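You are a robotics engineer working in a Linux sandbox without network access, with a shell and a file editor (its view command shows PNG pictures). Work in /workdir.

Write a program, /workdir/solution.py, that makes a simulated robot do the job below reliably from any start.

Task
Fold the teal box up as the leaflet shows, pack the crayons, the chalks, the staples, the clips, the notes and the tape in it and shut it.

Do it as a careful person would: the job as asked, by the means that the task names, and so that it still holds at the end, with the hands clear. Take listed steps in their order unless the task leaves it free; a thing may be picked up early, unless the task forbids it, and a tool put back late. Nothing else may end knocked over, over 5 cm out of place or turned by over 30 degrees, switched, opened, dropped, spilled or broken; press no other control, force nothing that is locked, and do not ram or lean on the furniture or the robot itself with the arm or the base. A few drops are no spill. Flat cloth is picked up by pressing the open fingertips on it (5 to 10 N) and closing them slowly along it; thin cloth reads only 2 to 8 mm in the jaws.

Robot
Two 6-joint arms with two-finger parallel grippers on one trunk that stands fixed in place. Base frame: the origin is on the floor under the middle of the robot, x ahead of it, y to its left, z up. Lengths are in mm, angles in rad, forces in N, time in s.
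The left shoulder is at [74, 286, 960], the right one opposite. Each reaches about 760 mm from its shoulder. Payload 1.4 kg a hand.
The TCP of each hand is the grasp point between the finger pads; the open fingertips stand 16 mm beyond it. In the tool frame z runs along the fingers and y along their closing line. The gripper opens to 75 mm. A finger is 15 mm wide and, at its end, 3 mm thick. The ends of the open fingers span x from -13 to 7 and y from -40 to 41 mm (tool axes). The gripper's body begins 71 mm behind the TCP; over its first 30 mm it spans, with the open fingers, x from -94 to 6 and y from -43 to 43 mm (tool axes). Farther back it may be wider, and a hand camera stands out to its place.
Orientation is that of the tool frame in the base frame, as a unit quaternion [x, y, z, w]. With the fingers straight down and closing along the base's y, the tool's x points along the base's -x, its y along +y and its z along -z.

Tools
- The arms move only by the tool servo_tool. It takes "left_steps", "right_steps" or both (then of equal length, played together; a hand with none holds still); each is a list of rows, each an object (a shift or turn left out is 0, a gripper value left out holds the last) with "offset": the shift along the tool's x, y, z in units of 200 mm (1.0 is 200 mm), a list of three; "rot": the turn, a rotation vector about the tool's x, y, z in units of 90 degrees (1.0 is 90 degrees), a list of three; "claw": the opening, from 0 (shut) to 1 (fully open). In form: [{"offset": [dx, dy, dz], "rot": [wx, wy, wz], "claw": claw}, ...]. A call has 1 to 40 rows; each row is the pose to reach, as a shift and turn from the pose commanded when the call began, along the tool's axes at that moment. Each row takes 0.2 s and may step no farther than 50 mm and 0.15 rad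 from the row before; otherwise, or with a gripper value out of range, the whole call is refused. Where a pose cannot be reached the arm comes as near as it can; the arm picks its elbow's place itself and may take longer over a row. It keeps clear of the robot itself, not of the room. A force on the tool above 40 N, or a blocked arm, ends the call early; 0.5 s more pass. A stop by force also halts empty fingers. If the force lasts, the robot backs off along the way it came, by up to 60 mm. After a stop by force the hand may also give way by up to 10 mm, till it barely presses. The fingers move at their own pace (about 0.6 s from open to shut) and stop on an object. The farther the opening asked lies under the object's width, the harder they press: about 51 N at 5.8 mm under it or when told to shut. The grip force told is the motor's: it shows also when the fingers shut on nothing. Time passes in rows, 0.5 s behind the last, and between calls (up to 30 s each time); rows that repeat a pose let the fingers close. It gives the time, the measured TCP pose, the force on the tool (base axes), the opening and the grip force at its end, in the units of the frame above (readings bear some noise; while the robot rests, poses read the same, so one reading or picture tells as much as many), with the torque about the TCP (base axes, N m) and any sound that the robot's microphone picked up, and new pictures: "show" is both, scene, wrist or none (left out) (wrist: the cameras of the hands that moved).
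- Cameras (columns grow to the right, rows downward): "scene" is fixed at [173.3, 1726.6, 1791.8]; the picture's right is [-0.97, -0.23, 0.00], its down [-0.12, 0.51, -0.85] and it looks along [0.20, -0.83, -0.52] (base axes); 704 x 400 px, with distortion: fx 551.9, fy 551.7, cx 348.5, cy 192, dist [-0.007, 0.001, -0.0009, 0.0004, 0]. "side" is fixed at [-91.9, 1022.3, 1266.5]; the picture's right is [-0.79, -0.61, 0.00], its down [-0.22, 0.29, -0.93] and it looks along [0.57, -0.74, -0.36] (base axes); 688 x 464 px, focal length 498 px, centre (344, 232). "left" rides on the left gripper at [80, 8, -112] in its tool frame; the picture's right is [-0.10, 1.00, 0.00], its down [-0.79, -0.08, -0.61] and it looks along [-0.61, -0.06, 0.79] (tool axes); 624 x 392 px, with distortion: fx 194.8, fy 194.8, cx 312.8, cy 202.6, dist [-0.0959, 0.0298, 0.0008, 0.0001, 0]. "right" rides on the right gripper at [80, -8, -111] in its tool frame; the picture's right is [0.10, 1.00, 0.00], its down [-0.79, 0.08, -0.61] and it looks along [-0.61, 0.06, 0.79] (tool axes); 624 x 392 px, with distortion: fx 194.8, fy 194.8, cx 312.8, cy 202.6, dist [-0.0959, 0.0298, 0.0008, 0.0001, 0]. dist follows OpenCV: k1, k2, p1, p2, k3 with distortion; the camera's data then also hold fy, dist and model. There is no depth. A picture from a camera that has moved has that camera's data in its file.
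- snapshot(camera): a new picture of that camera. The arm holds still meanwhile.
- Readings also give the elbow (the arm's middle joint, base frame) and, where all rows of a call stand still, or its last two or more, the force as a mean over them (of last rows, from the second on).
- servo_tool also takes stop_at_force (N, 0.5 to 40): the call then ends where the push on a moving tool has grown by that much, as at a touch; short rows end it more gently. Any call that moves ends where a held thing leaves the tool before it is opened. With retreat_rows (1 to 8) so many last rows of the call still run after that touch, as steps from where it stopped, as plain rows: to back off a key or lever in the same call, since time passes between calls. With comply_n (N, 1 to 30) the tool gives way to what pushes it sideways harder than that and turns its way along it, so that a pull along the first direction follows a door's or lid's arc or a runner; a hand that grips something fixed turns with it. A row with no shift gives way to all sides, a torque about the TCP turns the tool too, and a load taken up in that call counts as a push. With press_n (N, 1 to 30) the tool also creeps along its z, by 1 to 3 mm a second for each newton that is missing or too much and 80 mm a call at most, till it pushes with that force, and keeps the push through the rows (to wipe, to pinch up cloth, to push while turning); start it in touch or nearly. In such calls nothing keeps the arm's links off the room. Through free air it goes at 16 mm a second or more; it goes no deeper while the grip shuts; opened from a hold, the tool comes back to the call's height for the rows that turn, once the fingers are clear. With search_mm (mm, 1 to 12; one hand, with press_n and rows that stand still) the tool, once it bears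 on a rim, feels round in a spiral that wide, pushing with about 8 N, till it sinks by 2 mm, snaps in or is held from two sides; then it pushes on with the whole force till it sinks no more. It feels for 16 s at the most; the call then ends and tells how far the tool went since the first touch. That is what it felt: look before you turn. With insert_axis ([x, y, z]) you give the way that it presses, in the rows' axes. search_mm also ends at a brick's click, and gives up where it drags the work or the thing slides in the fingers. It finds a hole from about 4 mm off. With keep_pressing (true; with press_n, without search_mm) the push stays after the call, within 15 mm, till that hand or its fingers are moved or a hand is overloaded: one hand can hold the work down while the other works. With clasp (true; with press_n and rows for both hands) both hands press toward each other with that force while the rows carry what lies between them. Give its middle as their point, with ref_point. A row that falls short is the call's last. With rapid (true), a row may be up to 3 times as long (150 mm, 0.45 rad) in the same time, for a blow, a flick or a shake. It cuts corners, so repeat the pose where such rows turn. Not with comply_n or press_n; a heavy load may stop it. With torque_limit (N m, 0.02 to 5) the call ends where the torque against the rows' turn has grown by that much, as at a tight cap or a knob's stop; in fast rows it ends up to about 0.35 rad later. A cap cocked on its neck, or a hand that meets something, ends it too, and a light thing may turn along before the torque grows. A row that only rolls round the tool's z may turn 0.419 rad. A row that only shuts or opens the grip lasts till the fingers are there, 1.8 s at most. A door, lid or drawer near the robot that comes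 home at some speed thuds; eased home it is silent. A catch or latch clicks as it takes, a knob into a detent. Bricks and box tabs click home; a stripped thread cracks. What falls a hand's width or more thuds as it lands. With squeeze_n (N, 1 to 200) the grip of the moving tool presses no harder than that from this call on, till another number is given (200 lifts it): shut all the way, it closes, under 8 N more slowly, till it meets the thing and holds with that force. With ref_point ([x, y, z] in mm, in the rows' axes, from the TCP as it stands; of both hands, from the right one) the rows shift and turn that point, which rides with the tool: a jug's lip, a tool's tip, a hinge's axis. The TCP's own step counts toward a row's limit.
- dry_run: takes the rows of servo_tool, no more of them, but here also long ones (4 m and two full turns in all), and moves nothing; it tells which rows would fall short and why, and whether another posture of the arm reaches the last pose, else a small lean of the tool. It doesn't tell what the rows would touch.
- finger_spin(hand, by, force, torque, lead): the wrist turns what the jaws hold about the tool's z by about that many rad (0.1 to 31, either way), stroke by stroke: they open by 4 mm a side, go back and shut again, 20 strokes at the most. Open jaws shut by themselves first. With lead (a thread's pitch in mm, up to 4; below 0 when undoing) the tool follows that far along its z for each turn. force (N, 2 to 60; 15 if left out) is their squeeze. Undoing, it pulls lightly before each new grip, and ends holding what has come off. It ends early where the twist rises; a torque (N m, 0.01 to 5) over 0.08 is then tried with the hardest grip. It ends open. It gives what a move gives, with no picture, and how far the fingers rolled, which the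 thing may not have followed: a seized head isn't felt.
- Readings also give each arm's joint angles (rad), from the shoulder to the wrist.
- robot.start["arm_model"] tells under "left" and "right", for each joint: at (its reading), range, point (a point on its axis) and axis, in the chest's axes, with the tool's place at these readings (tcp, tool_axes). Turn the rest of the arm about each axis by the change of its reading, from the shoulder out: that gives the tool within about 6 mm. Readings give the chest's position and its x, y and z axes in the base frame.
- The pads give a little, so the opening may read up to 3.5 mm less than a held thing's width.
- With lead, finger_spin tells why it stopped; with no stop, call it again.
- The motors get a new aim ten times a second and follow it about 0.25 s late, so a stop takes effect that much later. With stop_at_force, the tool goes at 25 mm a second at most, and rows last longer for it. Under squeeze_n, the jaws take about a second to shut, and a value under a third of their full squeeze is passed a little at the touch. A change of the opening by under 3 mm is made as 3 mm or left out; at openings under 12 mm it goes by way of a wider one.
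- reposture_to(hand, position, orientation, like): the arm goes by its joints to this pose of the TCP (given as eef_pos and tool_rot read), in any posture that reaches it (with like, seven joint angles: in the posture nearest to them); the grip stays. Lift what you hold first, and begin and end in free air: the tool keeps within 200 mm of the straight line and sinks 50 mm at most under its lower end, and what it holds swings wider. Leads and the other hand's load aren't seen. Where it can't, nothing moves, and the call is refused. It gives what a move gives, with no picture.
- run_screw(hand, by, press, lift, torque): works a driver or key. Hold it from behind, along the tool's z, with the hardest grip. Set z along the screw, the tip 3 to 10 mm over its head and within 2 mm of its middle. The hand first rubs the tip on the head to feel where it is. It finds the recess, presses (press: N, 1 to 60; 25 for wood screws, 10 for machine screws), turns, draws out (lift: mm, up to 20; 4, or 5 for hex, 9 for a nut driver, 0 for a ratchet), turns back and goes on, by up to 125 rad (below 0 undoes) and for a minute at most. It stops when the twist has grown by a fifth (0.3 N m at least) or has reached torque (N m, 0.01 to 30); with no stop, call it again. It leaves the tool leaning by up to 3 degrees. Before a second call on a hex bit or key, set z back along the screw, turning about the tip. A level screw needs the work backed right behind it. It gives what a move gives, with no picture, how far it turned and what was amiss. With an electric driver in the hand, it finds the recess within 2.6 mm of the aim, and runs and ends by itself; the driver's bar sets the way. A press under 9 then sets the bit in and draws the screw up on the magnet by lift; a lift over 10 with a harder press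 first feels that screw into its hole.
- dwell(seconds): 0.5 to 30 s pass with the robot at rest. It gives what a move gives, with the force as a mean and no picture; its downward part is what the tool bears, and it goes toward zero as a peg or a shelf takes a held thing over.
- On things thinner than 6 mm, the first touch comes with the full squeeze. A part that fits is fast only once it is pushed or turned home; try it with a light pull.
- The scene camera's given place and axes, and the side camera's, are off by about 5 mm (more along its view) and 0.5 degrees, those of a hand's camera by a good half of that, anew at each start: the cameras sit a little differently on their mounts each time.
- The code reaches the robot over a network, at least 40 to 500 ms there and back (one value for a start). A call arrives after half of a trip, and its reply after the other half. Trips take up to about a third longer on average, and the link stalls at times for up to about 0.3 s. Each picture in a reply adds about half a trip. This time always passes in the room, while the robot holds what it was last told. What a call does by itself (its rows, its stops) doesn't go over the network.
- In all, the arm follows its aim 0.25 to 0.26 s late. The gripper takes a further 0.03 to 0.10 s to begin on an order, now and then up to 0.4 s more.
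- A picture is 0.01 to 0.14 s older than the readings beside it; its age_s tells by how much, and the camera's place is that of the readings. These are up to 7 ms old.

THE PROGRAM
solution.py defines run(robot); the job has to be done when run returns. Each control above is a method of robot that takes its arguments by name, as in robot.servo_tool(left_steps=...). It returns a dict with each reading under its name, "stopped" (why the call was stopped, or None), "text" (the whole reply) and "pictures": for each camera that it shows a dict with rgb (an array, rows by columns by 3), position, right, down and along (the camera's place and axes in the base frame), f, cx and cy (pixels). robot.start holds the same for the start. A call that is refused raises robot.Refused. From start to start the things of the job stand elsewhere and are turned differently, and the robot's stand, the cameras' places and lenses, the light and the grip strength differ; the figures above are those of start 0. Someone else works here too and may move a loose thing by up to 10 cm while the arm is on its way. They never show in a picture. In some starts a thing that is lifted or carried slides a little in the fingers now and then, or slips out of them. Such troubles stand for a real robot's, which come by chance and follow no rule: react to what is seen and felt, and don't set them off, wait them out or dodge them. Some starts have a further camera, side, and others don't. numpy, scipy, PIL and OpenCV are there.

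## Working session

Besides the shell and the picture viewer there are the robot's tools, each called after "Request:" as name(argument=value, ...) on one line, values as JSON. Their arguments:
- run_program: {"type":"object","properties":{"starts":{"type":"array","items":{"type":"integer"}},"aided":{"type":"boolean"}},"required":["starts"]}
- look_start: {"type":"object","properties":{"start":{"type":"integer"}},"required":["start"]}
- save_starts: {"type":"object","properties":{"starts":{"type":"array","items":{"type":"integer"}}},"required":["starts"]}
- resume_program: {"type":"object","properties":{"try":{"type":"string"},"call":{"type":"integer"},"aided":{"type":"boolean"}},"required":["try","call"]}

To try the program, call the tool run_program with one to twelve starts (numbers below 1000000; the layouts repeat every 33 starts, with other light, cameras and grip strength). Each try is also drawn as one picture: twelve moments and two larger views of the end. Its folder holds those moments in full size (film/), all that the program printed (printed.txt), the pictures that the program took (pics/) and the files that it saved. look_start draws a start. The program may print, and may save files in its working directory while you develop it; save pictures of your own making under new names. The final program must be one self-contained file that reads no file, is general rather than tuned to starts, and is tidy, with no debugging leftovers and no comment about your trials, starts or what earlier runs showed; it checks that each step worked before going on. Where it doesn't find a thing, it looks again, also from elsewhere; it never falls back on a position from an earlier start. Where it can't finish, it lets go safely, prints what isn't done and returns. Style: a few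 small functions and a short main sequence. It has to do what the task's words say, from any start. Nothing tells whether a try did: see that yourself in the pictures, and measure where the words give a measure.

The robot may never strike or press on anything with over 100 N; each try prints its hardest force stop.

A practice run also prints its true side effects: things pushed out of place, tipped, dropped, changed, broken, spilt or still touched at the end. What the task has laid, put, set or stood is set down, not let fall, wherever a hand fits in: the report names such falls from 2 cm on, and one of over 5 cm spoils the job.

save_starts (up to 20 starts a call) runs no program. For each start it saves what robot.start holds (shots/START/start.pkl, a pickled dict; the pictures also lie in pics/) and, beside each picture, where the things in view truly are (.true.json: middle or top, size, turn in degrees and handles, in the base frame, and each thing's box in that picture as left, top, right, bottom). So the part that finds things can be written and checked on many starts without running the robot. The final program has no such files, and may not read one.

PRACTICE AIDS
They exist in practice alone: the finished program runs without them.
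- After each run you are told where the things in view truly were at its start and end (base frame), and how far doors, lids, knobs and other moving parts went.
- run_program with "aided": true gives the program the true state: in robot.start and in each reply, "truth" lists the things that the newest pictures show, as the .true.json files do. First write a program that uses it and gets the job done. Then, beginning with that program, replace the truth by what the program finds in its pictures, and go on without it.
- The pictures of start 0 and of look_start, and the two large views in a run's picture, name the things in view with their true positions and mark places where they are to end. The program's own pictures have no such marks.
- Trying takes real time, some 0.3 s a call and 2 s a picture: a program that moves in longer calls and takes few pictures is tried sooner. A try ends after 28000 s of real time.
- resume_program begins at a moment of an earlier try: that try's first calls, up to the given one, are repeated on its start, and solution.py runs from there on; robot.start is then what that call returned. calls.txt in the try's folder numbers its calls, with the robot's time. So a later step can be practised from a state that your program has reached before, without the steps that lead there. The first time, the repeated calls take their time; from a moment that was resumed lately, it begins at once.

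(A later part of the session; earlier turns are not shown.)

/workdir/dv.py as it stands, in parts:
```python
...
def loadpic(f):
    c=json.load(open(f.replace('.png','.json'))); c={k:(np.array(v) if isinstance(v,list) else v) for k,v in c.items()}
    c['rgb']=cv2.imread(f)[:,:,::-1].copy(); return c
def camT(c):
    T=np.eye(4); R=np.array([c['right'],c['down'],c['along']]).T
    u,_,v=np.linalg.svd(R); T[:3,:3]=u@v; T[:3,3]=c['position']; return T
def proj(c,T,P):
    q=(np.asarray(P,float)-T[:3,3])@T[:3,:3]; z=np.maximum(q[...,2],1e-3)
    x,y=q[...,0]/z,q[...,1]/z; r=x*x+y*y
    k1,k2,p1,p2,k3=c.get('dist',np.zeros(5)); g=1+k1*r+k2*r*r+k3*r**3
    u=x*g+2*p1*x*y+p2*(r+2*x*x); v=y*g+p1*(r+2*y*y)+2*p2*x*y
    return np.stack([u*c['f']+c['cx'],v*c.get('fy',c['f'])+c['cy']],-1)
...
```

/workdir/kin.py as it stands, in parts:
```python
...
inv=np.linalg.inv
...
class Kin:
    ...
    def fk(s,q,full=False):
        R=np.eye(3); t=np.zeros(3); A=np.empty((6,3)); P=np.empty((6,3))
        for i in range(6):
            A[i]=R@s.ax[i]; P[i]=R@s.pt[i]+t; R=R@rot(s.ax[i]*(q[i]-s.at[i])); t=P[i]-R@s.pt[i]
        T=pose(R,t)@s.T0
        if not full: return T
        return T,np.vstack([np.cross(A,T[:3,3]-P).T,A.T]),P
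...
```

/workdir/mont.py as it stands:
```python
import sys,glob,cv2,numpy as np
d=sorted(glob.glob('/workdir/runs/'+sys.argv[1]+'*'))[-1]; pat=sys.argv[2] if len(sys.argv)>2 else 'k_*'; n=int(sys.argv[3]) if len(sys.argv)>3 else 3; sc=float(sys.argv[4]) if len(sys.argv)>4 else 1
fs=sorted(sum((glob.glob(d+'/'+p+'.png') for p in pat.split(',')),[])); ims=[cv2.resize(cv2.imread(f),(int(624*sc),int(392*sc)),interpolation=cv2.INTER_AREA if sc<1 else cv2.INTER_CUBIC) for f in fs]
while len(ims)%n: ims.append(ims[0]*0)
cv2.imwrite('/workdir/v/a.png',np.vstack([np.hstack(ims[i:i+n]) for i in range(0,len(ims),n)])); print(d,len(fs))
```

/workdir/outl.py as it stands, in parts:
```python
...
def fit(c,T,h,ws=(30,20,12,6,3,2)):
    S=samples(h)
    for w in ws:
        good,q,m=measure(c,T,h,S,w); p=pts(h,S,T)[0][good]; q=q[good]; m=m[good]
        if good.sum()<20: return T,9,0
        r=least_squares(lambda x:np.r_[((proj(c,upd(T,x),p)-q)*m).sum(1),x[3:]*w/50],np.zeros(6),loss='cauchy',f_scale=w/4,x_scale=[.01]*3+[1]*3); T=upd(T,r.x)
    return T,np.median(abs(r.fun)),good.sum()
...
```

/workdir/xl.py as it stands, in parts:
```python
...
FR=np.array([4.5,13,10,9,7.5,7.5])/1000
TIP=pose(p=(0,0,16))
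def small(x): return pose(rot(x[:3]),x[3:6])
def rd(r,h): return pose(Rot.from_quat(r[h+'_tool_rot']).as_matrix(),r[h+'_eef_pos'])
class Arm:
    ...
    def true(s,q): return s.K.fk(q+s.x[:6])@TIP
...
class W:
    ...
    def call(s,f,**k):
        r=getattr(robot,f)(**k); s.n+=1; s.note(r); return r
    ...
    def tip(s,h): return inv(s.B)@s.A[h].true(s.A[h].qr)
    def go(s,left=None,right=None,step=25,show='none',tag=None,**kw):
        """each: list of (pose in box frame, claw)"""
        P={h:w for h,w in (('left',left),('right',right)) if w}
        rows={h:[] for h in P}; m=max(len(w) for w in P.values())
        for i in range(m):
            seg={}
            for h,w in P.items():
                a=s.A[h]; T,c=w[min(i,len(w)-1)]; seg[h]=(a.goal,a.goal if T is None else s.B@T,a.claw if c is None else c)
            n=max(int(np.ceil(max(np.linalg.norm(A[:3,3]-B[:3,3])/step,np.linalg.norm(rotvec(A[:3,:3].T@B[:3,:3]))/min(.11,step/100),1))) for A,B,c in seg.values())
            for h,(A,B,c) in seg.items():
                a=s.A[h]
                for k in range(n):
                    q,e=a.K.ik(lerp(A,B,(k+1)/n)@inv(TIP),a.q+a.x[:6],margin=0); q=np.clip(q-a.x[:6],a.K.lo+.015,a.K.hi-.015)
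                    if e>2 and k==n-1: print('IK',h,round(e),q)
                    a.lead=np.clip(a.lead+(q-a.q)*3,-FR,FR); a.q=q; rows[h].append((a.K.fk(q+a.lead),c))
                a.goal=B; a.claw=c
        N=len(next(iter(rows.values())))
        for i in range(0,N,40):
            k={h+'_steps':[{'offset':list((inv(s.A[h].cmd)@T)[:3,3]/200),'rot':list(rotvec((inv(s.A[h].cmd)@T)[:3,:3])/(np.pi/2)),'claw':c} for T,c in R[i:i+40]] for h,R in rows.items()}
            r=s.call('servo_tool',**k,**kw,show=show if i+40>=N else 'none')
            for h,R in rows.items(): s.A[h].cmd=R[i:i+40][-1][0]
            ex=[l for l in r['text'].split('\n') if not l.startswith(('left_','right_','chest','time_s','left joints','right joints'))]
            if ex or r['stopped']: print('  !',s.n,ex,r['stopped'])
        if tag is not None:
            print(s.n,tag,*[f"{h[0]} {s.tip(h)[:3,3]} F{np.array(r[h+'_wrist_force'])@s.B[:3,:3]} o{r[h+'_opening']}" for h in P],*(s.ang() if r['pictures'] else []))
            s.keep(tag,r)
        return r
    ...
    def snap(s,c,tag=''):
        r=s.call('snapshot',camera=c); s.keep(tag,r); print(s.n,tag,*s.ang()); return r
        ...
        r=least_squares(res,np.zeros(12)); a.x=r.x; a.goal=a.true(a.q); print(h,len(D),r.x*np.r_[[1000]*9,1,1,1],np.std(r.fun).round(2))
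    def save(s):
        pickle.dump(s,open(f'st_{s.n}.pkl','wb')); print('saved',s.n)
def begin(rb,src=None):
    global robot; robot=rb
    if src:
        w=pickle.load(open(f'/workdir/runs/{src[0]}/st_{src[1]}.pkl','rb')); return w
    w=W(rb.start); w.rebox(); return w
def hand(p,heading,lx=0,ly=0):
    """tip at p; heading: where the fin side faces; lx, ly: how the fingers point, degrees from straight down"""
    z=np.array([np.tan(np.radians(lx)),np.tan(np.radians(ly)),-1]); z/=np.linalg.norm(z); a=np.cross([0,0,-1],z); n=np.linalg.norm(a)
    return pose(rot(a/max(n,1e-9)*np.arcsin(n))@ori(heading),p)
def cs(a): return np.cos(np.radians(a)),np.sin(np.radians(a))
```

View /workdir/v/a.png

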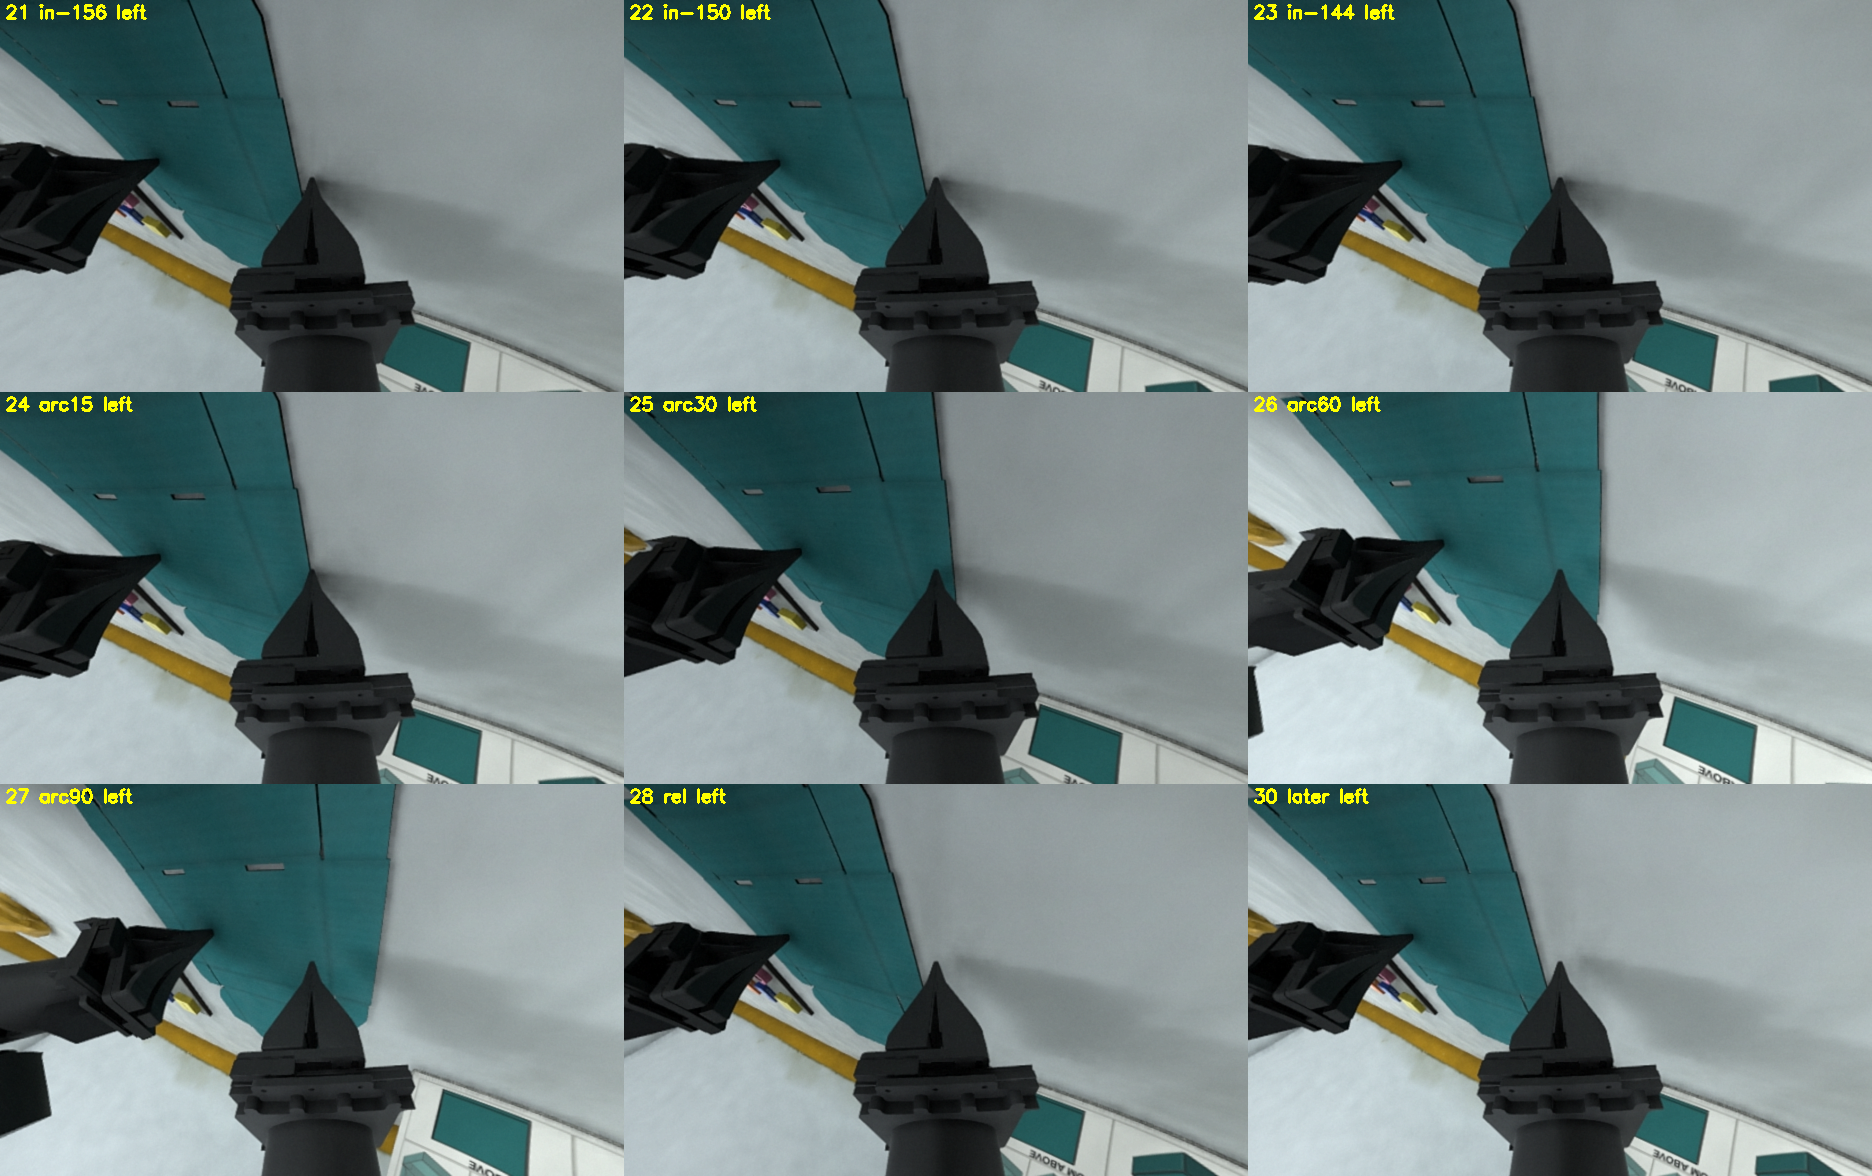

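```bash
cd /workdir; python3 - <<'E'
from dv import *
from kin import *
from scipy.optimize import least_squares
for s in (23,31):
    st,log=pickle.load(open(f'runs/004_start{s}/log.pkl','rb'))
    K={h:Kin(st['arm_model'][h]) for h in ('left','right')}
    for h in K:
        L=[l for l in log if l['h']==h]
        E=np.array([l['q']-np.array(l['r'][h+'_joint angles'])[J] for l in L])
        Js=[K[h].fk(l['q'],True)[1]*np.r_[[1e-3]*3,1,1,1][:,None] for l in L]
        F=np.array([l['r'][h+'_wrist_force'] for l in L]); M=np.array([l['r'][h+'_torque'] for l in L])
        for name,f in (('pinv',lambda j:np.linalg.pinv(j[:3].T)),('full',lambda j:np.linalg.inv(j.T)[:3]),('first3',lambda j:np.c_[np.linalg.inv(j[:3,:3].T),np.zeros((3,3))])):
            A=np.vstack([np.c_[f(j)*e,f(j)] for j,e in zip(Js,E)]); x=np.linalg.lstsq(A,F.ravel(),rcond=None)[0]
            print(s,h,name,x[:6],x[6:],np.std(A@x-F.ravel()).round(2),np.std(F).round(2))
        f=lambda j:np.linalg.inv(j.T)[3:]
        A=np.vstack([np.c_[f(j)*e,f(j)] for j,e in zip(Js,E)]); x=np.linalg.lstsq(A,M.ravel(),rcond=None)[0]; print('  M',x[:6],np.std(A@x-M.ravel()).round(3),np.std(M).round(3))
E
```

```text
23 left pinv [-23.5  -13.04 -99.06 -19.42  -3.29 -66.16] [ 0.15  0.06 -0.05 -0.18  0.08 -1.23] 0.76 1.46
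23 left full [-22.93 -29.38 -26.14   0.63  12.89  -0.07] [-0.03 -0.56 -0.65 -0.67 -0.02  0.03] 0.7 1.46
23 left first3 [-22.61 -13.69 -34.4   -0.     0.     0.  ] [-0.03  0.04 -0.04  0.    0.    0.  ] 0.97 1.46
  M [ 0.26  0.75 -0.48 -1.36 -2.34 -2.56] 0.025 0.032
23 right pinv [ -10.14  -26.81  -81.04  -10.23   17.1  -103.02] [ 0.38 -0.14  0.01 -0.3   0.75 -0.83] 1.02 1.61
23 right full [ -9.06 -31.87 -10.9    1.87  -1.41  -0.13] [-0.95 -0.05 -0.   -0.06  0.46  0.89] 1.01 1.61
23 right first3 [ -7.98 -24.74 -30.59   0.     0.     0.  ] [ 0.02 -0.05 -0.1   0.    0.    0.  ] 1.08 1.61
  M [ 2.69 -0.06  0.18 -1.91 -2.24 -3.81] 0.027 0.039
31 left pinv [  -3.24  -15.88  -92.44  -26.24    4.   -154.12] [-0.36  0.32 -0.01  0.5  -0.61  0.88] 1.01 1.73
31 left full [-12.34 -24.67 -12.29  -1.57  -1.6   -9.57] [-2.29  0.35  0.49  0.37  0.7   2.17] 0.98 1.73
31 left first3 [ -8.53 -12.84 -29.49  -0.     0.     0.  ] [-0.05  0.08  0.26  0.    0.    0.  ] 1.16 1.73
  M [ 2.78  0.75  0.6  -1.83 -3.11 -3.25] 0.024 0.034
31 right pinv [-40.39 -27.4  -86.76 -25.87  14.43  93.14] [-0.21  0.36 -0.5   0.38 -0.28  1.09] 1.09 1.69
31 right full [-34.62 -26.97 -15.67  -5.89   6.85  -0.12] [-2.12  0.27  0.05  0.07  0.73  2.02] 0.97 1.69
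31 right first3 [-36.15 -20.25 -32.52   0.    -0.     0.  ] [-0.01  0.23 -0.03  0.    0.    0.  ] 1.13 1.69
  M [-0.02  0.74 -0.53 -1.46 -1.83 -3.58] 0.025 0.036
```

```bash
cd /workdir; python3 - <<'E'
s=open('xl.py').read()
s=s.replace("            ex=[l for","""            pickle.dump((s.n,tag,{h:(s.A[h].q,s.A[h].lead,s.A[h].qr,r[h+'_wrist_force'],r[h+'_torque'],s.tip(h),s.A[h].goal) for h in P}),open('calls.pkl','ab'))
            ex=[l for""")
open('xl.py','w').write(s)
E
cat > solution.py <<'E'
import sys; sys.path.insert(0,'/workdir')
from xl import *
def run(robot):
    w=begin(robot,('005_start23',11))
    w.go(right=[(hand((230,0,120),120,0,0),0)])
    for hd,lx,ly,c in ((90,0,0,0),(90,0,20,0),(90,0,40,0),(90,0,-15,0),(90,25,10,0),(90,-25,10,0),(0,0,40,0),(90,0,0,.5)):
        L=lambda x,y,z:[(hand((-215+x,y,z),hd,lx,ly),c)]
        R=lambda x,y,z:[(hand((205+x,y,z),hd+(30 if hd else 180),-lx,ly),c)]
        w.go(left=L(0,0,30),right=R(0,0,30)); w.go(left=L(0,0,12),right=R(0,0,12),step=8)
        w.go(left=L(0,0,-3),right=R(0,0,-3),step=8,tag=f'{hd,lx,ly,c}')
        for d in ((0,0,-20),(10,0,-20),(-10,0,-20),(0,10,-20),(0,-10,-20)): w.go(left=L(*d),right=R(*d),step=10)
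        w.go(left=L(0,0,30),right=R(0,0,30))
E
```

```text
(no output)
```

Request:
resume_program(try="runs/005_start23", call=11, aided=true)

```text
start 23: the program ran to its end; ended at 129 s after 73 calls; force stops 1, the hardest at 44 N; side effects: none; picture: runs/007_start23/film.png
truly, at the start (base frame, mm): teal box middle [334.0, 74.0, 741.0], turned -91.0 degrees; crayons middle [527.0, -373.0, 761.0], turned 170.0 degrees; teal box inside top [336.0, 74.0, 743.0], turned -91.0 degrees; chalks middle [419.0, -354.0, 761.0], turned 170.0 degrees; staples middle [542.0, -286.0, 760.0], turned 170.0 degrees; clips middle [434.0, -267.0, 761.0], turned 170.0 degrees; notes middle [558.0, -200.0, 761.0], turned 170.0 degrees; tape middle [449.0, -181.0, 761.0], turned 170.0 degrees; teal box right front ear middle [233.0, -53.0, 741.0], turned to -0.0 degrees (shut 90.0, open 0.0); teal box right side middle [332.0, -55.0, 741.0], turned to 0.0 degrees (shut 90.0, open 0.0); teal box front wall middle [238.0, 76.0, 741.0], turned to -0.0 degrees (shut 90.0, open 0.0); teal box wall top middle [212.0, 76.0, 741.0], turned to -0.0 degrees (shut 90.0, open 0.0); teal box inner wall middle [186.0, 76.0, 741.0], turned to -0.0 degrees (shut 90.0, open 0.0); teal box right back ear middle [428.0, -57.0, 741.0], turned to 0.0 degrees (shut 90.0, open 0.0); teal box back wall middle [431.0, 72.0, 741.0], turned to -0.0 degrees (shut 90.0, open 0.0); teal box left front ear middle [237.0, 205.0, 741.0], turned to -0.0 degrees (shut 90.0, open 0.0)
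truly, at the end (base frame, mm): teal box middle [334.0, 74.0, 741.0], turned -91.0 degrees; crayons middle [527.0, -373.0, 761.0], turned 170.0 degrees; teal box inside top [336.0, 74.0, 743.0], turned -91.0 degrees; chalks middle [419.0, -354.0, 761.0], turned 170.0 degrees; staples middle [542.0, -286.0, 760.0], turned 170.0 degrees; clips middle [434.0, -267.0, 761.0], turned 170.0 degrees; notes middle [558.0, -200.0, 761.0], turned 170.0 degrees; tape middle [449.0, -181.0, 761.0], turned 170.0 degrees; teal box right side middle [332.0, -55.0, 741.0], turned to 0.0 degrees (shut 90.0, open 0.0); teal box left side middle [337.0, 203.0, 741.0], turned to 0.0 degrees (shut 90.0, open 0.0); teal box right back ear middle [428.0, -57.0, 741.0], turned to 0.0 degrees (shut 90.0, open 0.0); teal box right front ear middle [233.0, -53.0, 741.0], turned to -0.0 degrees (shut 90.0, open 0.0); teal box left back ear middle [433.0, 201.0, 741.0], turned to 0.0 degrees (shut 90.0, open 0.0); teal box left front ear middle [237.0, 205.0, 741.0], turned to -0.0 degrees (shut 90.0, open 0.0); teal box right lid wing middle [523.0, -49.0, 741.0], turned to 0.0 degrees (shut 90.0, open 0.0); teal box left lid wing middle [528.0, 189.0, 741.0], turned to 0.0 degrees (shut 90.0, open 0.0)
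truly, parts that move: teal box right front ear turns from 90 (shut) to 0 (open) degrees: -0 at the start, -0 to -0 on the way, -0 at the end; teal box right side turns from 90 (shut) to 0 (open) degrees: 0 at the start, 0 to 0 on the way, 0 at the end; teal box front wall turns from 90 (shut) to 0 (open) degrees: -0 at the start, -0 to -0 on the way, -0 at the end; teal box wall top turns from 90 (shut) to 0 (open) degrees: -0 at the start, -0 to -0 on the way, -0 at the end; teal box inner wall turns from 90 (shut) to 0 (open) degrees: -0 at the start, -0 to -0 on the way, -0 at the end; teal box right back ear turns from 90 (shut) to 0 (open) degrees: 0 at the start, 0 to 0 on the way, 0 at the end; teal box back wall turns from 90 (shut) to 0 (open) degrees: -0 at the start, -0 to -0 on the way, -0 at the end; teal box left front ear turns from 90 (shut) to 0 (open) degrees: -0 at the start, -0 to -0 on the way, -0 at the end
s so far: 1, the hardest at 44 N'] None
  ! 47 ['stops so far: 1, the hardest at 44 N'] None
  ! 48 ['stops so far: 1, the hardest at 44 N'] None
  ! 49 ['stops so far: 1, the hardest at 44 N'] None
  ! 50 ['stops so far: 1, the hardest at 44 N'] None
  ! 51 ['stops so far: 1, the hardest at 44 N'] None
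51 (90, 25, 10, 0) l [-215.7   -1.3   20.6] F[ 0.5 -0.4  2.2] o0.0 r [204.1  -0.9  21.3] F[-0.1 -1.1  0.6] o0.0
  ! 52 ['stops so far: 1, the hardest at 44 N'] None
  ! 53 ['stops so far: 1, the hardest at 44 N'] None
  ! 54 ['stops so far: 1, the hardest at 44 N'] None
  ! 55 ['stops so far: 1, the hardest at 44 N'] None
  ! 56 ['stops so far: 1, the hardest at 44 N'] None
  ! 57 ['stops so far: 1, the hardest at 44 N'] None
  ! 58 ['stops so far: 1, the hardest at 44 N'] None
  ! 59 ['stops so far: 1, the hardest at 44 N'] None
  ! 60 ['stops so far: 1, the hardest at 44 N'] None
60 (90, -25, 10, 0) l [-216.3   -1.7   21.2] F[-0.1  0.1  1.5] o0.0 r [203.    1.2  21.6] F[ 0.3 -0.8  0.7] o0.0
  ! 61 ['stops so far: 1, the hardest at 44 N'] None
  ! 62 ['stops so far: 1, the hardest at 44 N'] None
  ! 63 ['stops so far: 1, the hardest at 44 N'] None
  ! 64 ['stops so far: 1, the hardest at 44 N'] None
  ! 65 ['stops so far: 1, the hardest at 44 N'] None
  ! 66 ['stops so far: 1, the hardest at 44 N'] None
  ! 67 ['stops so far: 1, the hardest at 44 N'] None
  ! 68 ['stops so far: 1, the hardest at 44 N'] None
  ! 69 ['stops so far: 1, the hardest at 44 N'] None
69 (0, 0, 40, 0) l [-216.     1.2   20. ] F[ 0.  -0.6  3.2] o0.0 r [202.5   1.3  20.3] F[-0.3 -0.2  1.6] o0.0
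  ! 70 ['stops so far: 1, the hardest at 44 N'] None
  ! 71 ['stops so far: 1, the hardest at 44 N'] None
  ! 72 ['stops so far: 1, the hardest at 44 N'] None
  ! 73 ['stops so far: 1, the hardest at 44 N'] None
  ! 74 ['stops so far: 1, the hardest at 44 N'] None
  ! 75 ['stops so far: 1, the hardest at 44 N'] None
  ! 76 ['stops so far: 1, the hardest at 44 N'] None
  ! 77 ['stops so far: 1, the hardest at 44 N'] None
  ! 78 ['stops so far: 1, the hardest at 44 N'] None
78 (90, 0, 0, 0.5) l [-216.9   -1.5   21.5] F[0.3 0.2 0.9] o36.9 r [204.1   1.2  21.8] F[-0.9 -0.   0.9] o38.1
  ! 79 ['stops so far: 1, the hardest at 44 N'] None
  ! 80 ['stops so far: 1, the hardest at 44 N'] None
  ! 81 ['stops so far: 1, the hardest at 44 N'] None
  ! 82 ['stops so far: 1, the hardest at 44 N'] None
  ! 83 ['stops so far: 1, the hardest at 44 N'] None
  ! 84 ['stops so far: 1, the hardest at 44 N'] None
```

```bash
cd /workdir; cat > kp.py <<'E'
from xl import *
np.set_printoptions(precision=2,suppress=True,linewidth=200)
w=pickle.load(open('runs/005_start23/st_11.pkl','rb'))
f=open('runs/007_start23/calls.pkl','rb'); L=[]
while 1:
    try: L.append(pickle.load(f))
    except EOFError: break
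for h in ('left','right'):
    E=[];Tq=[];Z=[]
    for n,tag,d in L:
        if h in d:
            q,lead,qr,F,M,tip,goal=d[h]
            if tip[2,3]<12 and goal[2,3]<741:
                T,Jm,_=w.A[h].K.fk(qr,True); p=T[:3,2]*16
                Jt=Jm[:3]+np.cross(Jm[3:].T,p).T
                E.append(q+lead-qr); Tq.append(-Jt.T@F/1000); Z.append((tip[2,3],F[2]))
    E=np.array(E);Tq=np.array(Tq)
    for j in range(6):
        k=np.polyfit(Tq[:,j],E[:,j],1); print(h,j,'kp',1/k[0],'off mrad',k[1]*1000,'res',np.std(np.polyval(k,Tq[:,j])-E[:,j])*1000,'std',np.std(E[:,j])*1000, 'ratio',(Tq[:,j]@E[:,j])/(E[:,j]@E[:,j]))
    print(np.array(Z)[:18].T)
E
python3 kp.py
```

```text
left 0 kp 68.48506175607378 off mrad 5.224208656817981 res 5.424050330297714 std 8.761015795522924 ratio 31.52385615174243
left 1 kp -107.17516161240916 off mrad 127.44289594778976 res 57.80500742126992 std 59.83802798228987 ratio 6.807155279032447
left 2 kp 75.17491716524698 off mrad 4.938197167532563 res 15.420410272821593 std 22.42317953748643 ratio 37.842484128644124
left 3 kp -95.23359967681917 off mrad -127.44163796566288 res 41.48065088775354 std 42.16371459951176 ratio 2.409060474662976
left 4 kp 26.154759629112892 off mrad 4.940457105042882 res 10.574649924315697 std 15.629238326132405 ratio 12.940054043118007
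left 5 kp 13.272962185872531 off mrad 7.877129668322798 res 6.864623356508367 std 9.369918081652752 ratio 3.652123530405786
[[ 3.67  3.19  3.13  3.26  4.08  3.31  3.26  3.54  3.56  3.65  3.78  4.38  4.98  5.04  5.05  4.57  5.44  8.22]
 [ 7.3  22.1  21.7  20.9  21.5  18.6  16.5   1.3   3.7   0.8   5.6  -0.6  15.2   6.1  10.   26.8  -3.8   5.2 ]]
right 0 kp 72.33479200811566 off mrad -2.8911086850463574 res 5.489666116041906 std 7.350799245177156 ratio 29.130697171363945
right 1 kp -109.69254297028449 off mrad 82.78997072675821 res 23.544185114127153 std 26.37287880428457 ratio 4.506658438990641
right 2 kp 127.23846245711611 off mrad 8.558382884575895 res 8.626371946235256 std 11.08360172103777 ratio 37.49564320768749
right 3 kp -103.34684292017648 off mrad -82.93485565352918 res 21.158172926562347 std 21.937888801688633 ratio 0.8024936152940666
right 4 kp 263.17025024201007 off mrad -8.221837336001908 res 9.256004754159546 std 9.293074097852111 ratio -0.8576485342261158
right 5 kp 11.722987703631665 off mrad 1.1882738573964977 res 7.971216699903645 std 8.96111767083975 ratio 2.3834818792346812
[[-0.17 -0.86 -0.45 -0.3  -0.57  0.02  1.35  1.74  4.59  3.81  4.2   5.5   3.88  5.39  4.41  3.77  6.16  4.84]
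 [ 5.3  17.1  12.5  12.7  11.8  12.4   8.4   3.9  -0.7   0.2   0.4  -1.4   1.5  -1.8   0.8   3.8  -1.4   0.7 ]]
```

```bash
cd /workdir; head -14 runs/007_start23/printed.txt | cut -c1-330; python3 - <<'E'
from xl import *
np.set_printoptions(precision=1,suppress=True,linewidth=200)
f=open('runs/007_start23/calls.pkl','rb'); L=[]
while 1:
    try: L.append(pickle.load(f))
    except EOFError: break
for n,tag,d in L[2:18]:
    for h in d:
        q,lead,qr,F,M,tip,goal=d[h]
        if h=='left': print(n,h[0],((q+lead-qr)*1000).round(),tip[:3,3],goal[:3,3],F,M)
E
```

```text
15 (90, 0, 0, 0) l [-214.6   -1.9    3.7] F[ 0.  -0.4  7.3] o0.0 r [205.4  -2.5  -0.2] F[-0.5 -0.8  5.3] o0.0
24 (90, 0, 20, 0) l [-215.1   -2.7    3.3] F[ 0.4 -4.5 16.5] o0.0 r [206.   -2.3   1.4] F[ 0.9 -2.   8.4] o0.0
  ! 25 ['stops so far: 1, the hardest at 44 N', 'stopped in row 2 (left hand): the force on the tool passed its limit at 44 N (the readings are from after the stop); the commanded pose is now the measured one'] stopped in row 2 (left hand): the force on the tool passed its limit at 44 N (the readings are from after the stop); th
  ! 26 ['stops so far: 1, the hardest at 44 N'] None
  ! 27 ['stops so far: 1, the hardest at 44 N'] None
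  ! 28 ['stops so far: 1, the hardest at 44 N'] None
  ! 29 ['stops so far: 1, the hardest at 44 N'] None
  ! 30 ['stops so far: 1, the hardest at 44 N'] None
  ! 31 ['stops so far: 1, the hardest at 44 N'] None
  ! 32 ['stops so far: 1, the hardest at 44 N'] None
  ! 33 ['stops so far: 1, the hardest at 44 N'] None
33 (90, 0, 40, 0) l [-216.7   -3.5   18.9] F[-0.1  1.   1.4] o0.0 r [204.4   0.1  20.3] F[0.1 0.1 2.1] o0.0
  ! 34 ['stops so far: 1, the hardest at 44 N'] None
  ! 35 ['stops so far: 1, the hardest at 44 N'] None
14 l [ -3.  12.  10. -17.  -1.   8.] [-214.6   -2.1   12.1] [337.8 289.  752. ] [0.6, -0.3, 1.0] [0.01, 0.02, -0.02]
15 l [ -3.  31.  15. -41.  -1.   8.] [-214.6   -1.9    3.7] [337.8 289.  737. ] [-0.4, 0.0, 7.3] [0.0, -0.08, 0.0]
16 l [  -4.   79.   27. -104.   -1.    8.] [-214.3   -1.8    3.2] [337.8 289.  720. ] [-2.7, 0.4, 22.1] [0.03, -0.29, -0.04]
17 l [  13.   75.   27. -109.  -31.   17.] [-212.4   -1.8    3.1] [337.6 279.  720. ] [-2.1, 1.9, 21.7] [-0.06, -0.26, 0.04]
18 l [ -11.   73.   31. -109.   32.  -11.] [-216.1   -1.8    3.3] [337.9 299.  720. ] [-1.8, -3.2, 20.9] [0.01, -0.16, -0.04]
19 l [  10.   70.   12. -121.   11.   11.] [-213.6   -0.6    4.1] [347.8 288.8 720. ] [-3.1, 0.9, 21.5] [-0.03, -0.2, -0.03]
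20 l [  6.  52.  41. -89.   2.   7.] [-213.7   -1.5    3.3] [327.8 289.1 720. ] [2.3, -0.3, 18.6] [0.02, 0.13, 0.0]
21 l [  4.  -7. -12.  11.   0.   3.] [-213.9    0.9   31.1] [337.8 289.  770. ] [1.4, -0.4, -1.4] [-0.05, -0.03, -0.01]
22 l [  4. -10.  11. -13.   7.   6.] [-214.9    0.1   30.9] [337.8 289.  770. ] [1.5, 0.5, 0.0] [-0.01, 0.04, 0.02]
23 l [ 4. 14.  1. -7.  5.  6.] [-215.4   -3.5   10.6] [337.8 289.  752. ] [-1.0, -0.3, 1.8] [-0.01, 0.05, -0.04]
24 l [  3.  45.   8. -43.   5.   6.] [-215.1   -2.7    3.3] [337.8 289.  737. ] [-4.5, -0.3, 16.5] [0.0, 0.08, -0.01]
25 l [   3.  120.   21. -141.   15.    3.] [-213.2   -4.     3.5] [337.8 289.  720. ] [-0.4, 0.4, 1.3] [-0.04, 0.05, -0.01]
26 l [  14.  121.   14. -135.   -0.   15.] [-209.7   -4.     3.6] [337.6 279.  720. ] [-3.6, 0.7, 3.7] [0.01, 0.03, -0.02]
27 l [   0.  117.   19. -132.   22.    1.] [-221.3   -2.5    3.6] [337.9 299.  720. ] [0.9, 0.0, 0.8] [-0.05, 0.06, 0.07]
28 l [  14.  121.    1. -150.   -6.   17.] [-220.9   -0.8    3.8] [347.8 288.8 720. ] [-4.7, 2.3, 5.6] [0.0, -0.01, -0.04]
29 l [  11.   98.   28. -140.   -3.   11.] [-218.9   -9.7    4.4] [327.8 289.1 720. ] [1.3, -1.0, -0.6] [0.05, 0.06, -0.02]
```

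```bash
cd /workdir; python3 - <<'E'
s=open('xl.py').read()
s=s.replace("a=s.A[h]; T,c=w[min(i,len(w)-1)]; seg[h]=(a.goal,a.goal if T is None else s.B@T,a.claw if c is None else c)",
"a=s.A[h]; T,c,*f=w[min(i,len(w)-1)]; seg[h]=(a.goal,a.goal if T is None else s.B@T,a.claw if c is None else c); FF[h]=(getattr(a,'F',np.zeros(3)),s.B[:3,:3]@(f[0] if f else np.zeros(3))); a.F=FF[h][1]")
s=s.replace("            seg={}\n","            seg={}; FF={}\n")
s=s.replace("a.q=q; rows[h].append((a.K.fk(q+a.lead),c))","""a.q=q
                    T,Jm,_=a.K.fk(q,True); Jt=Jm[:3]+np.cross(Jm[3:].T,T[:3,2]*16).T; F=FF[h][0]+(FF[h][1]-FF[h][0])*(k+1)/n
                    rows[h].append((a.K.fk(np.clip(q+a.lead+Jt.T@F/1000/KP,a.K.lo+.006,a.K.hi-.006)),c))""")
s=s.replace("for A,B,c in seg.values())\n","for A,B,c in seg.values()); n=max(n,int(np.ceil(max(np.linalg.norm(a-b) for a,b in FF.values())/2)))\n")
s=s.replace("TIP=pose","KP=np.array([80,80,80,10,10,10.])\nTIP=pose")
s=s.replace("'right joints'))]","'right joints','stops so far'))]")
s=s.replace("print('  !',s.n,ex,r['stopped'])","""print('  !',s.n,ex)
            if 'now the measured one' in r['text'] or 'out of reach' in r['text']:
                for h in P: a=s.A[h]; a.cmd=rd(r,h); a.q=a.qr.copy(); a.goal=a.true(a.q); a.F=np.zeros(3); a.lead*=0
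                break""")
open('xl.py','w').write(s)
E
cat > solution.py <<'E'
import sys; sys.path.insert(0,'/workdir')
from xl import *
def run(robot):
    w=begin(robot,('005_start23',11))
    Hd=lambda z:hand((40,0,z),170,-35,10)
    L=lambda x,z:hand((x,0,z),90,25,10)
    w.go(left=[(L(-164,30),0),(L(-164,10),0)],right=[(Hd(40),0),(Hd(12),0)],tag='near')
    w.go(left=[(L(-164,4.5),0),(L(-164,4.5),0,(0,0,-1))],right=[(Hd(6.5),0),(Hd(6.5),0,(0,0,-8))],step=5,tag='press')
    w.save()
    w.go(left=[(L(-154,4.5),0,(1,0,-1))],step=5,tag='in',show='wrist')
    w.go(left=[(L(-152,4.5),0,(3,0,-.5))],step=5,tag='push',show='wrist')
    def arc(a,r=43,l=25,f=1):
        c,s=cs(a); return (hand((-106.5-r*c-4*s,0,4.5+r*s-4*c*(a>20)),90,l,10),0,(f*c,0,-f*s))
    w.go(left=[arc(5,45,f=3),arc(10,45,f=3)],step=5,tag='10',show='wrist')
    w.go(left=[arc(20,45,f=2),arc(30,40,f=1)],step=5,tag='30',show='wrist')
    for a in (60,90): w.go(left=[arc(a-15,36,f=0),arc(a,36,f=0)],step=8,tag=f'arc{a}',show='wrist')
    w.save()
    w.go(left=[arc(70,f=0),arc(40,40,f=0),arc(20,60,f=0),arc(15,80,f=0)],tag='rel',show='wrist')
    w.call('dwell',seconds=10); w.snap('left','later')
    w.save()
E
```

```text
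(no output)
```

Request:
resume_program(try="runs/005_start23", call=11, aided=true)

```text
start 23: the program ran to its end; ended at 58 s after 11 calls; force stops 0; side effects: pack is still touched; picture: runs/008_start23/film.png
truly, at the start (base frame, mm): teal box middle [334.0, 74.0, 741.0], turned -91.0 degrees; crayons middle [527.0, -373.0, 761.0], turned 170.0 degrees; teal box inside top [336.0, 74.0, 743.0], turned -91.0 degrees; chalks middle [419.0, -354.0, 761.0], turned 170.0 degrees; staples middle [542.0, -286.0, 760.0], turned 170.0 degrees; clips middle [434.0, -267.0, 761.0], turned 170.0 degrees; notes middle [558.0, -200.0, 761.0], turned 170.0 degrees; tape middle [449.0, -181.0, 761.0], turned 170.0 degrees; teal box right front ear middle [233.0, -53.0, 741.0], turned to -0.0 degrees (shut 90.0, open 0.0); teal box right side middle [332.0, -55.0, 741.0], turned to 0.0 degrees (shut 90.0, open 0.0); teal box front wall middle [238.0, 76.0, 741.0], turned to -0.0 degrees (shut 90.0, open 0.0); teal box wall top middle [212.0, 76.0, 741.0], turned to -0.0 degrees (shut 90.0, open 0.0); teal box inner wall middle [186.0, 76.0, 741.0], turned to -0.0 degrees (shut 90.0, open 0.0); teal box right back ear middle [428.0, -57.0, 741.0], turned to 0.0 degrees (shut 90.0, open 0.0); teal box back wall middle [431.0, 72.0, 741.0], turned to -0.0 degrees (shut 90.0, open 0.0); teal box left front ear middle [237.0, 205.0, 741.0], turned to -0.0 degrees (shut 90.0, open 0.0)
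truly, at the end (base frame, mm): teal box middle [334.0, 74.0, 741.0], turned -91.0 degrees; crayons middle [527.0, -373.0, 761.0], turned 170.0 degrees; teal box inside top [336.0, 74.0, 743.0], turned -91.0 degrees; chalks middle [419.0, -354.0, 761.0], turned 170.0 degrees; staples middle [542.0, -286.0, 760.0], turned 170.0 degrees; clips middle [434.0, -267.0, 761.0], turned 170.0 degrees; notes middle [558.0, -200.0, 761.0], turned 170.0 degrees; tape middle [449.0, -181.0, 761.0], turned 170.0 degrees; teal box left side middle [337.0, 203.0, 741.0], turned to 0.0 degrees (shut 90.0, open 0.0); teal box right side middle [332.0, -55.0, 741.0], turned to 0.0 degrees (shut 90.0, open 0.0); teal box front wall middle [238.0, 76.0, 741.0], turned to 0.0 degrees (shut 90.0, open 0.0); teal box back wall middle [431.0, 72.0, 741.0], turned to 0.0 degrees (shut 90.0, open 0.0); teal box left front ear middle [238.0, 205.0, 742.0], turned to -0.0 degrees (shut 90.0, open 0.0); teal box left back ear middle [433.0, 201.0, 742.0], turned to 0.0 degrees (shut 90.0, open 0.0); teal box right front ear middle [233.0, -53.0, 742.0], turned to 0.0 degrees (shut 90.0, open 0.0); teal box right back ear middle [428.0, -57.0, 741.0], turned to 0.0 degrees (shut 90.0, open 0.0)
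truly, parts that move: teal box right front ear turns from 90 (shut) to 0 (open) degrees: -0 at the start, -0 to -0 on the way, 0 at the end; teal box right side turns from 90 (shut) to 0 (open) degrees: 0 at the start, 0 to 0 on the way, 0 at the end; teal box front wall turns from 90 (shut) to 0 (open) degrees: -0 at the start, -0 to -0 on the way, 0 at the end; teal box wall top turns from 90 (shut) to 0 (open) degrees: -0 at the start, -0 to -0 on the way, -0 at the end; teal box inner wall turns from 90 (shut) to 0 (open) degrees: -0 at the start, -0 to -0 on the way, -0 at the end; teal box right back ear turns from 90 (shut) to 0 (open) degrees: 0 at the start, 0 to 0 on the way, 0 at the end; teal box back wall turns from 90 (shut) to 0 (open) degrees: -0 at the start, -0 to -0 on the way, 0 at the end; teal box left front ear turns from 90 (shut) to 0 (open) degrees: -0 at the start, -0 to -0 on the way, -0 at the end
12 near l [-165.    -0.7    9.5] F[0.  0.  1.2] o0.0 r [39.8 -0.7 11.9] F[-1.3  1.1  0.6] o0.0
13 press l [-164.8   -2.3    4.5] F[0.2 0.  4.3] o0.0 r [42.6 -1.5  5.7] F[ 1.5 -3.  10.8] o0.0
saved 13
14 in l [-162.5   -1.7    4.9] F[-7.7 -0.4  7.5] o0.0 {} [([334.0, 74.0, 741.0], -91.0, 0)]
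15 push l [-148.5   -2.2    5.1] F[-1.5  0.5  0.6] o0.0 {} [([334.0, 74.0, 741.0], -91.0, 0)]
16 10 l [-145.5   -5.9   12.8] F[ 0.  -0.4 -0.8] o0.0 {} [([334.0, 74.0, 741.0], -91.0, 0)]
17 30 l [-140.8    2.1   22.2] F[-0.5  1.6 -0.4] o0.0 {} [([334.0, 74.0, 741.0], -91.0, 0)]
18 arc60 l [-128.6    0.2   34. ] F[-1.5 -0.6 -1.3] o0.0 {} [([334.0, 74.0, 741.0], -91.0, 0)]
19 arc90 l [-111.     2.1   41.8] F[-0.5  0.9 -0.2] o0.0 {} [([334.0, 74.0, 741.0], -91.0, 0)]
saved 19
20 rel l [-185.1   -1.4   24.3] F[ 0.3 -1.5  0.2] o0.0 {} [([334.0, 74.0, 741.0], -91.0, 0)]
22 later {} [([334.0, 74.0, 741.0], -91.0, 0)]
saved 22
```

```bash
cd /workdir; python3 mont.py 008 'k_*left' 4 .75
```

```text
/workdir/runs/008_start23 8
```

View /workdir/v/a.png

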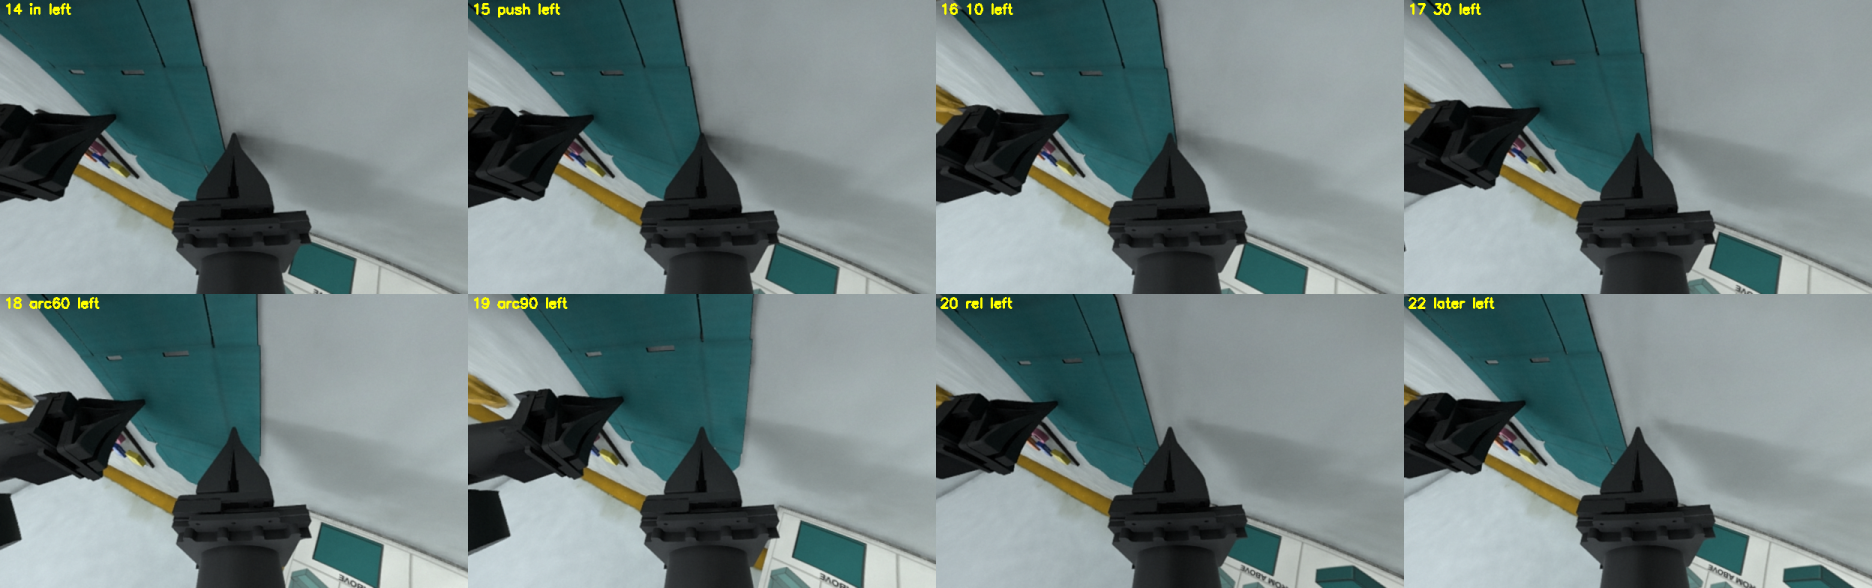

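```bash
cd /workdir; python3 - <<'E'
from xl import *
ims=[cv2.resize(cv2.imread(f'runs/008_start23/k_0{n}_left.png')[150:220,275:345],None,fx=8,fy=8,interpolation=cv2.INTER_CUBIC) for n in (14,15,16)]
cv2.imwrite('v/a.png',np.hstack(ims))
w=pickle.load(open('runs/005_start23/st_11.pkl','rb'))
for f in sorted(glob for glob in os.listdir('runs/008_start23/pics') if glob.endswith('left.png'))[1:4]:
    c=dv.loadpic('runs/008_start23/pics/'+f); a=w.A['left']
    T,e,n=outl.fit(c,inv(w.B)@dv.camT(c),H); print(f,e,n,(T@inv(a.X)@inv(small(a.x[6:]))@TIP)[:3,3],(T@inv(a.X)@TIP)[:3,3])
for d in (a.X,small(a.x[6:])@a.X): print(dv.proj(c,d,np.array([[0,0,16],[4,0,16],[-7,0,16],[0,3,16.]])))
E
```

```text
022_left.png 0.05230193179726928 111 [-154.4   -1.2    4. ] [-155.4   -3.5    7. ]
023_left.png 0.051773079374645016 119 [-150.6   -6.2   10.8] [-151.7   -8.5   13.8]
025_left.png 0.055986856381187375 119 [-145.6    3.7   21.4] [-146.6    1.3   24.4]
[[311.3 184.8]
 [310.8 180.4]
 [312.2 192.2]
 [315.2 184.5]]
[[312.1 184.3]
 [311.6 180. ]
 [313.  191.6]
 [315.9 184. ]]
```

View /workdir/v/a.png

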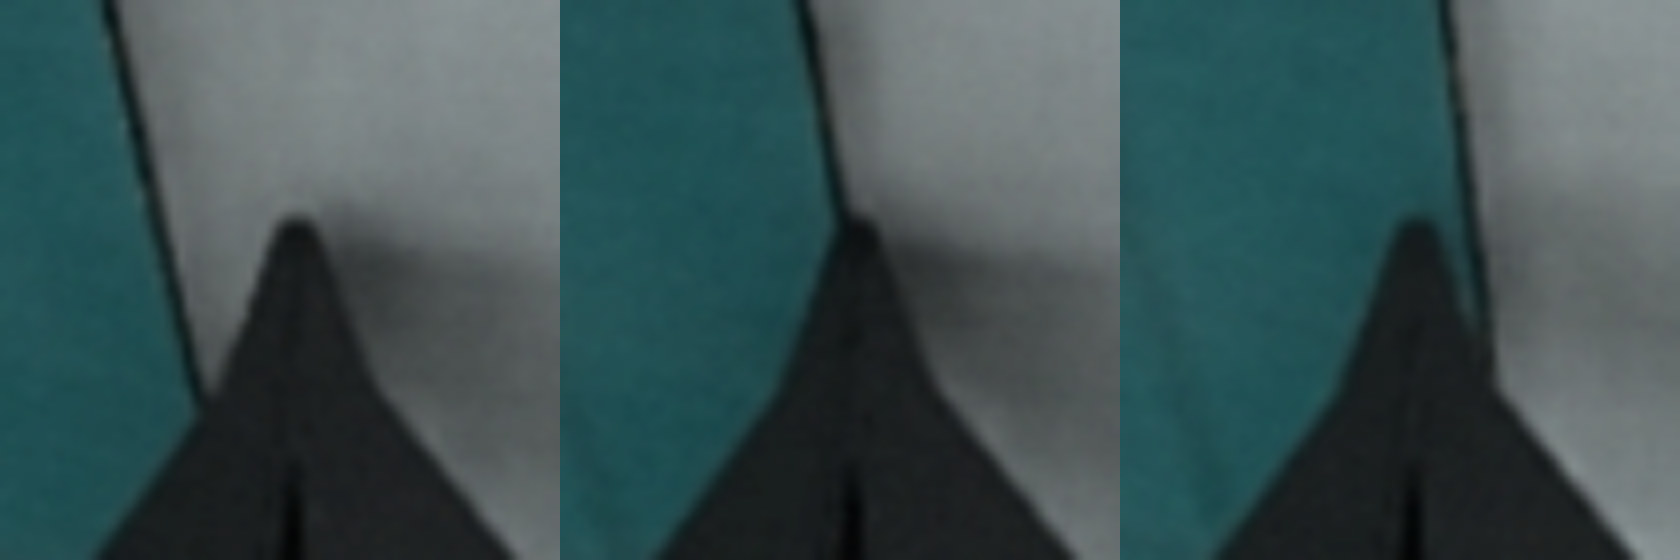

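```bash
cd /workdir; python3 - <<'E'
s=open('xl.py').read()
s=s.replace("    def save(s):","""    def see(s,h):
        a=s.A[h]; c=s.r['pictures'][h]; T,e,n=outl.fit(c,inv(s.B)@a.true(a.qr)@inv(TIP)@small(a.x[6:])@a.X,H,(8,4,2))
        t=T@inv(a.X)@inv(small(a.x[6:]))@TIP; d=t[:3,3]-s.tip(h)[:3,3]; print('   see',t[:3,3],d,round(e,2),n); return d
    def save(s):""")
open('xl.py','w').write(s)
E
cat > solution.py <<'E'
import sys; sys.path.insert(0,'/workdir')
from xl import *
def run(robot):
    w=begin(robot,('005_start23',11))
    Hd=lambda z:hand((40,0,z),170,-35,10)
    w.go(right=[(Hd(40),0),(Hd(12),0)])
    w.go(right=[(Hd(6.5),0),(Hd(6.5),0,(0,0,-10))],step=5,tag='press')
    for hd,lx,ly,F in ((90,0,10,5),(90,12,10,5),(0,10,10,4),(0,30,10,4)):
        d=np.zeros(3)
        L=lambda x,z:hand((x-d[0],0,z),hd,lx,ly)
        w.go(left=[(L(-175,40),0),(L(-166,25),0),(L(-164,14),0)],show='wrist'); d=w.see('left')
        e=-154-(4 if hd==0 else 0)
        w.go(left=[(L(e-3,10),0),(L(e-3,3.5),0),(L(e-3,3.5),0,(0,0,-1))],step=5,tag=f'down{hd,lx,F}',show='wrist'); w.see('left')
        z=w.tip('left')[2,3]
        w.go(left=[(L(e,z),0,(1,0,-1)),(L(e,z),0,(F,0,-1.5))],step=5,tag='push',show='wrist'); w.see('left')
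        w.go(left=[(L(e,z+2),0,(F,0,0)),(L(e,z+5),0,(F,0,0))],step=5,tag='lift',show='wrist')
        w.go(left=[(L(e+2,z+12),0,(F*.8,0,-.5))],step=5,tag='lift',show='wrist')
        w.save()
        if w.T['left side']['now']>8: break
E
```

```text
(no output)
```

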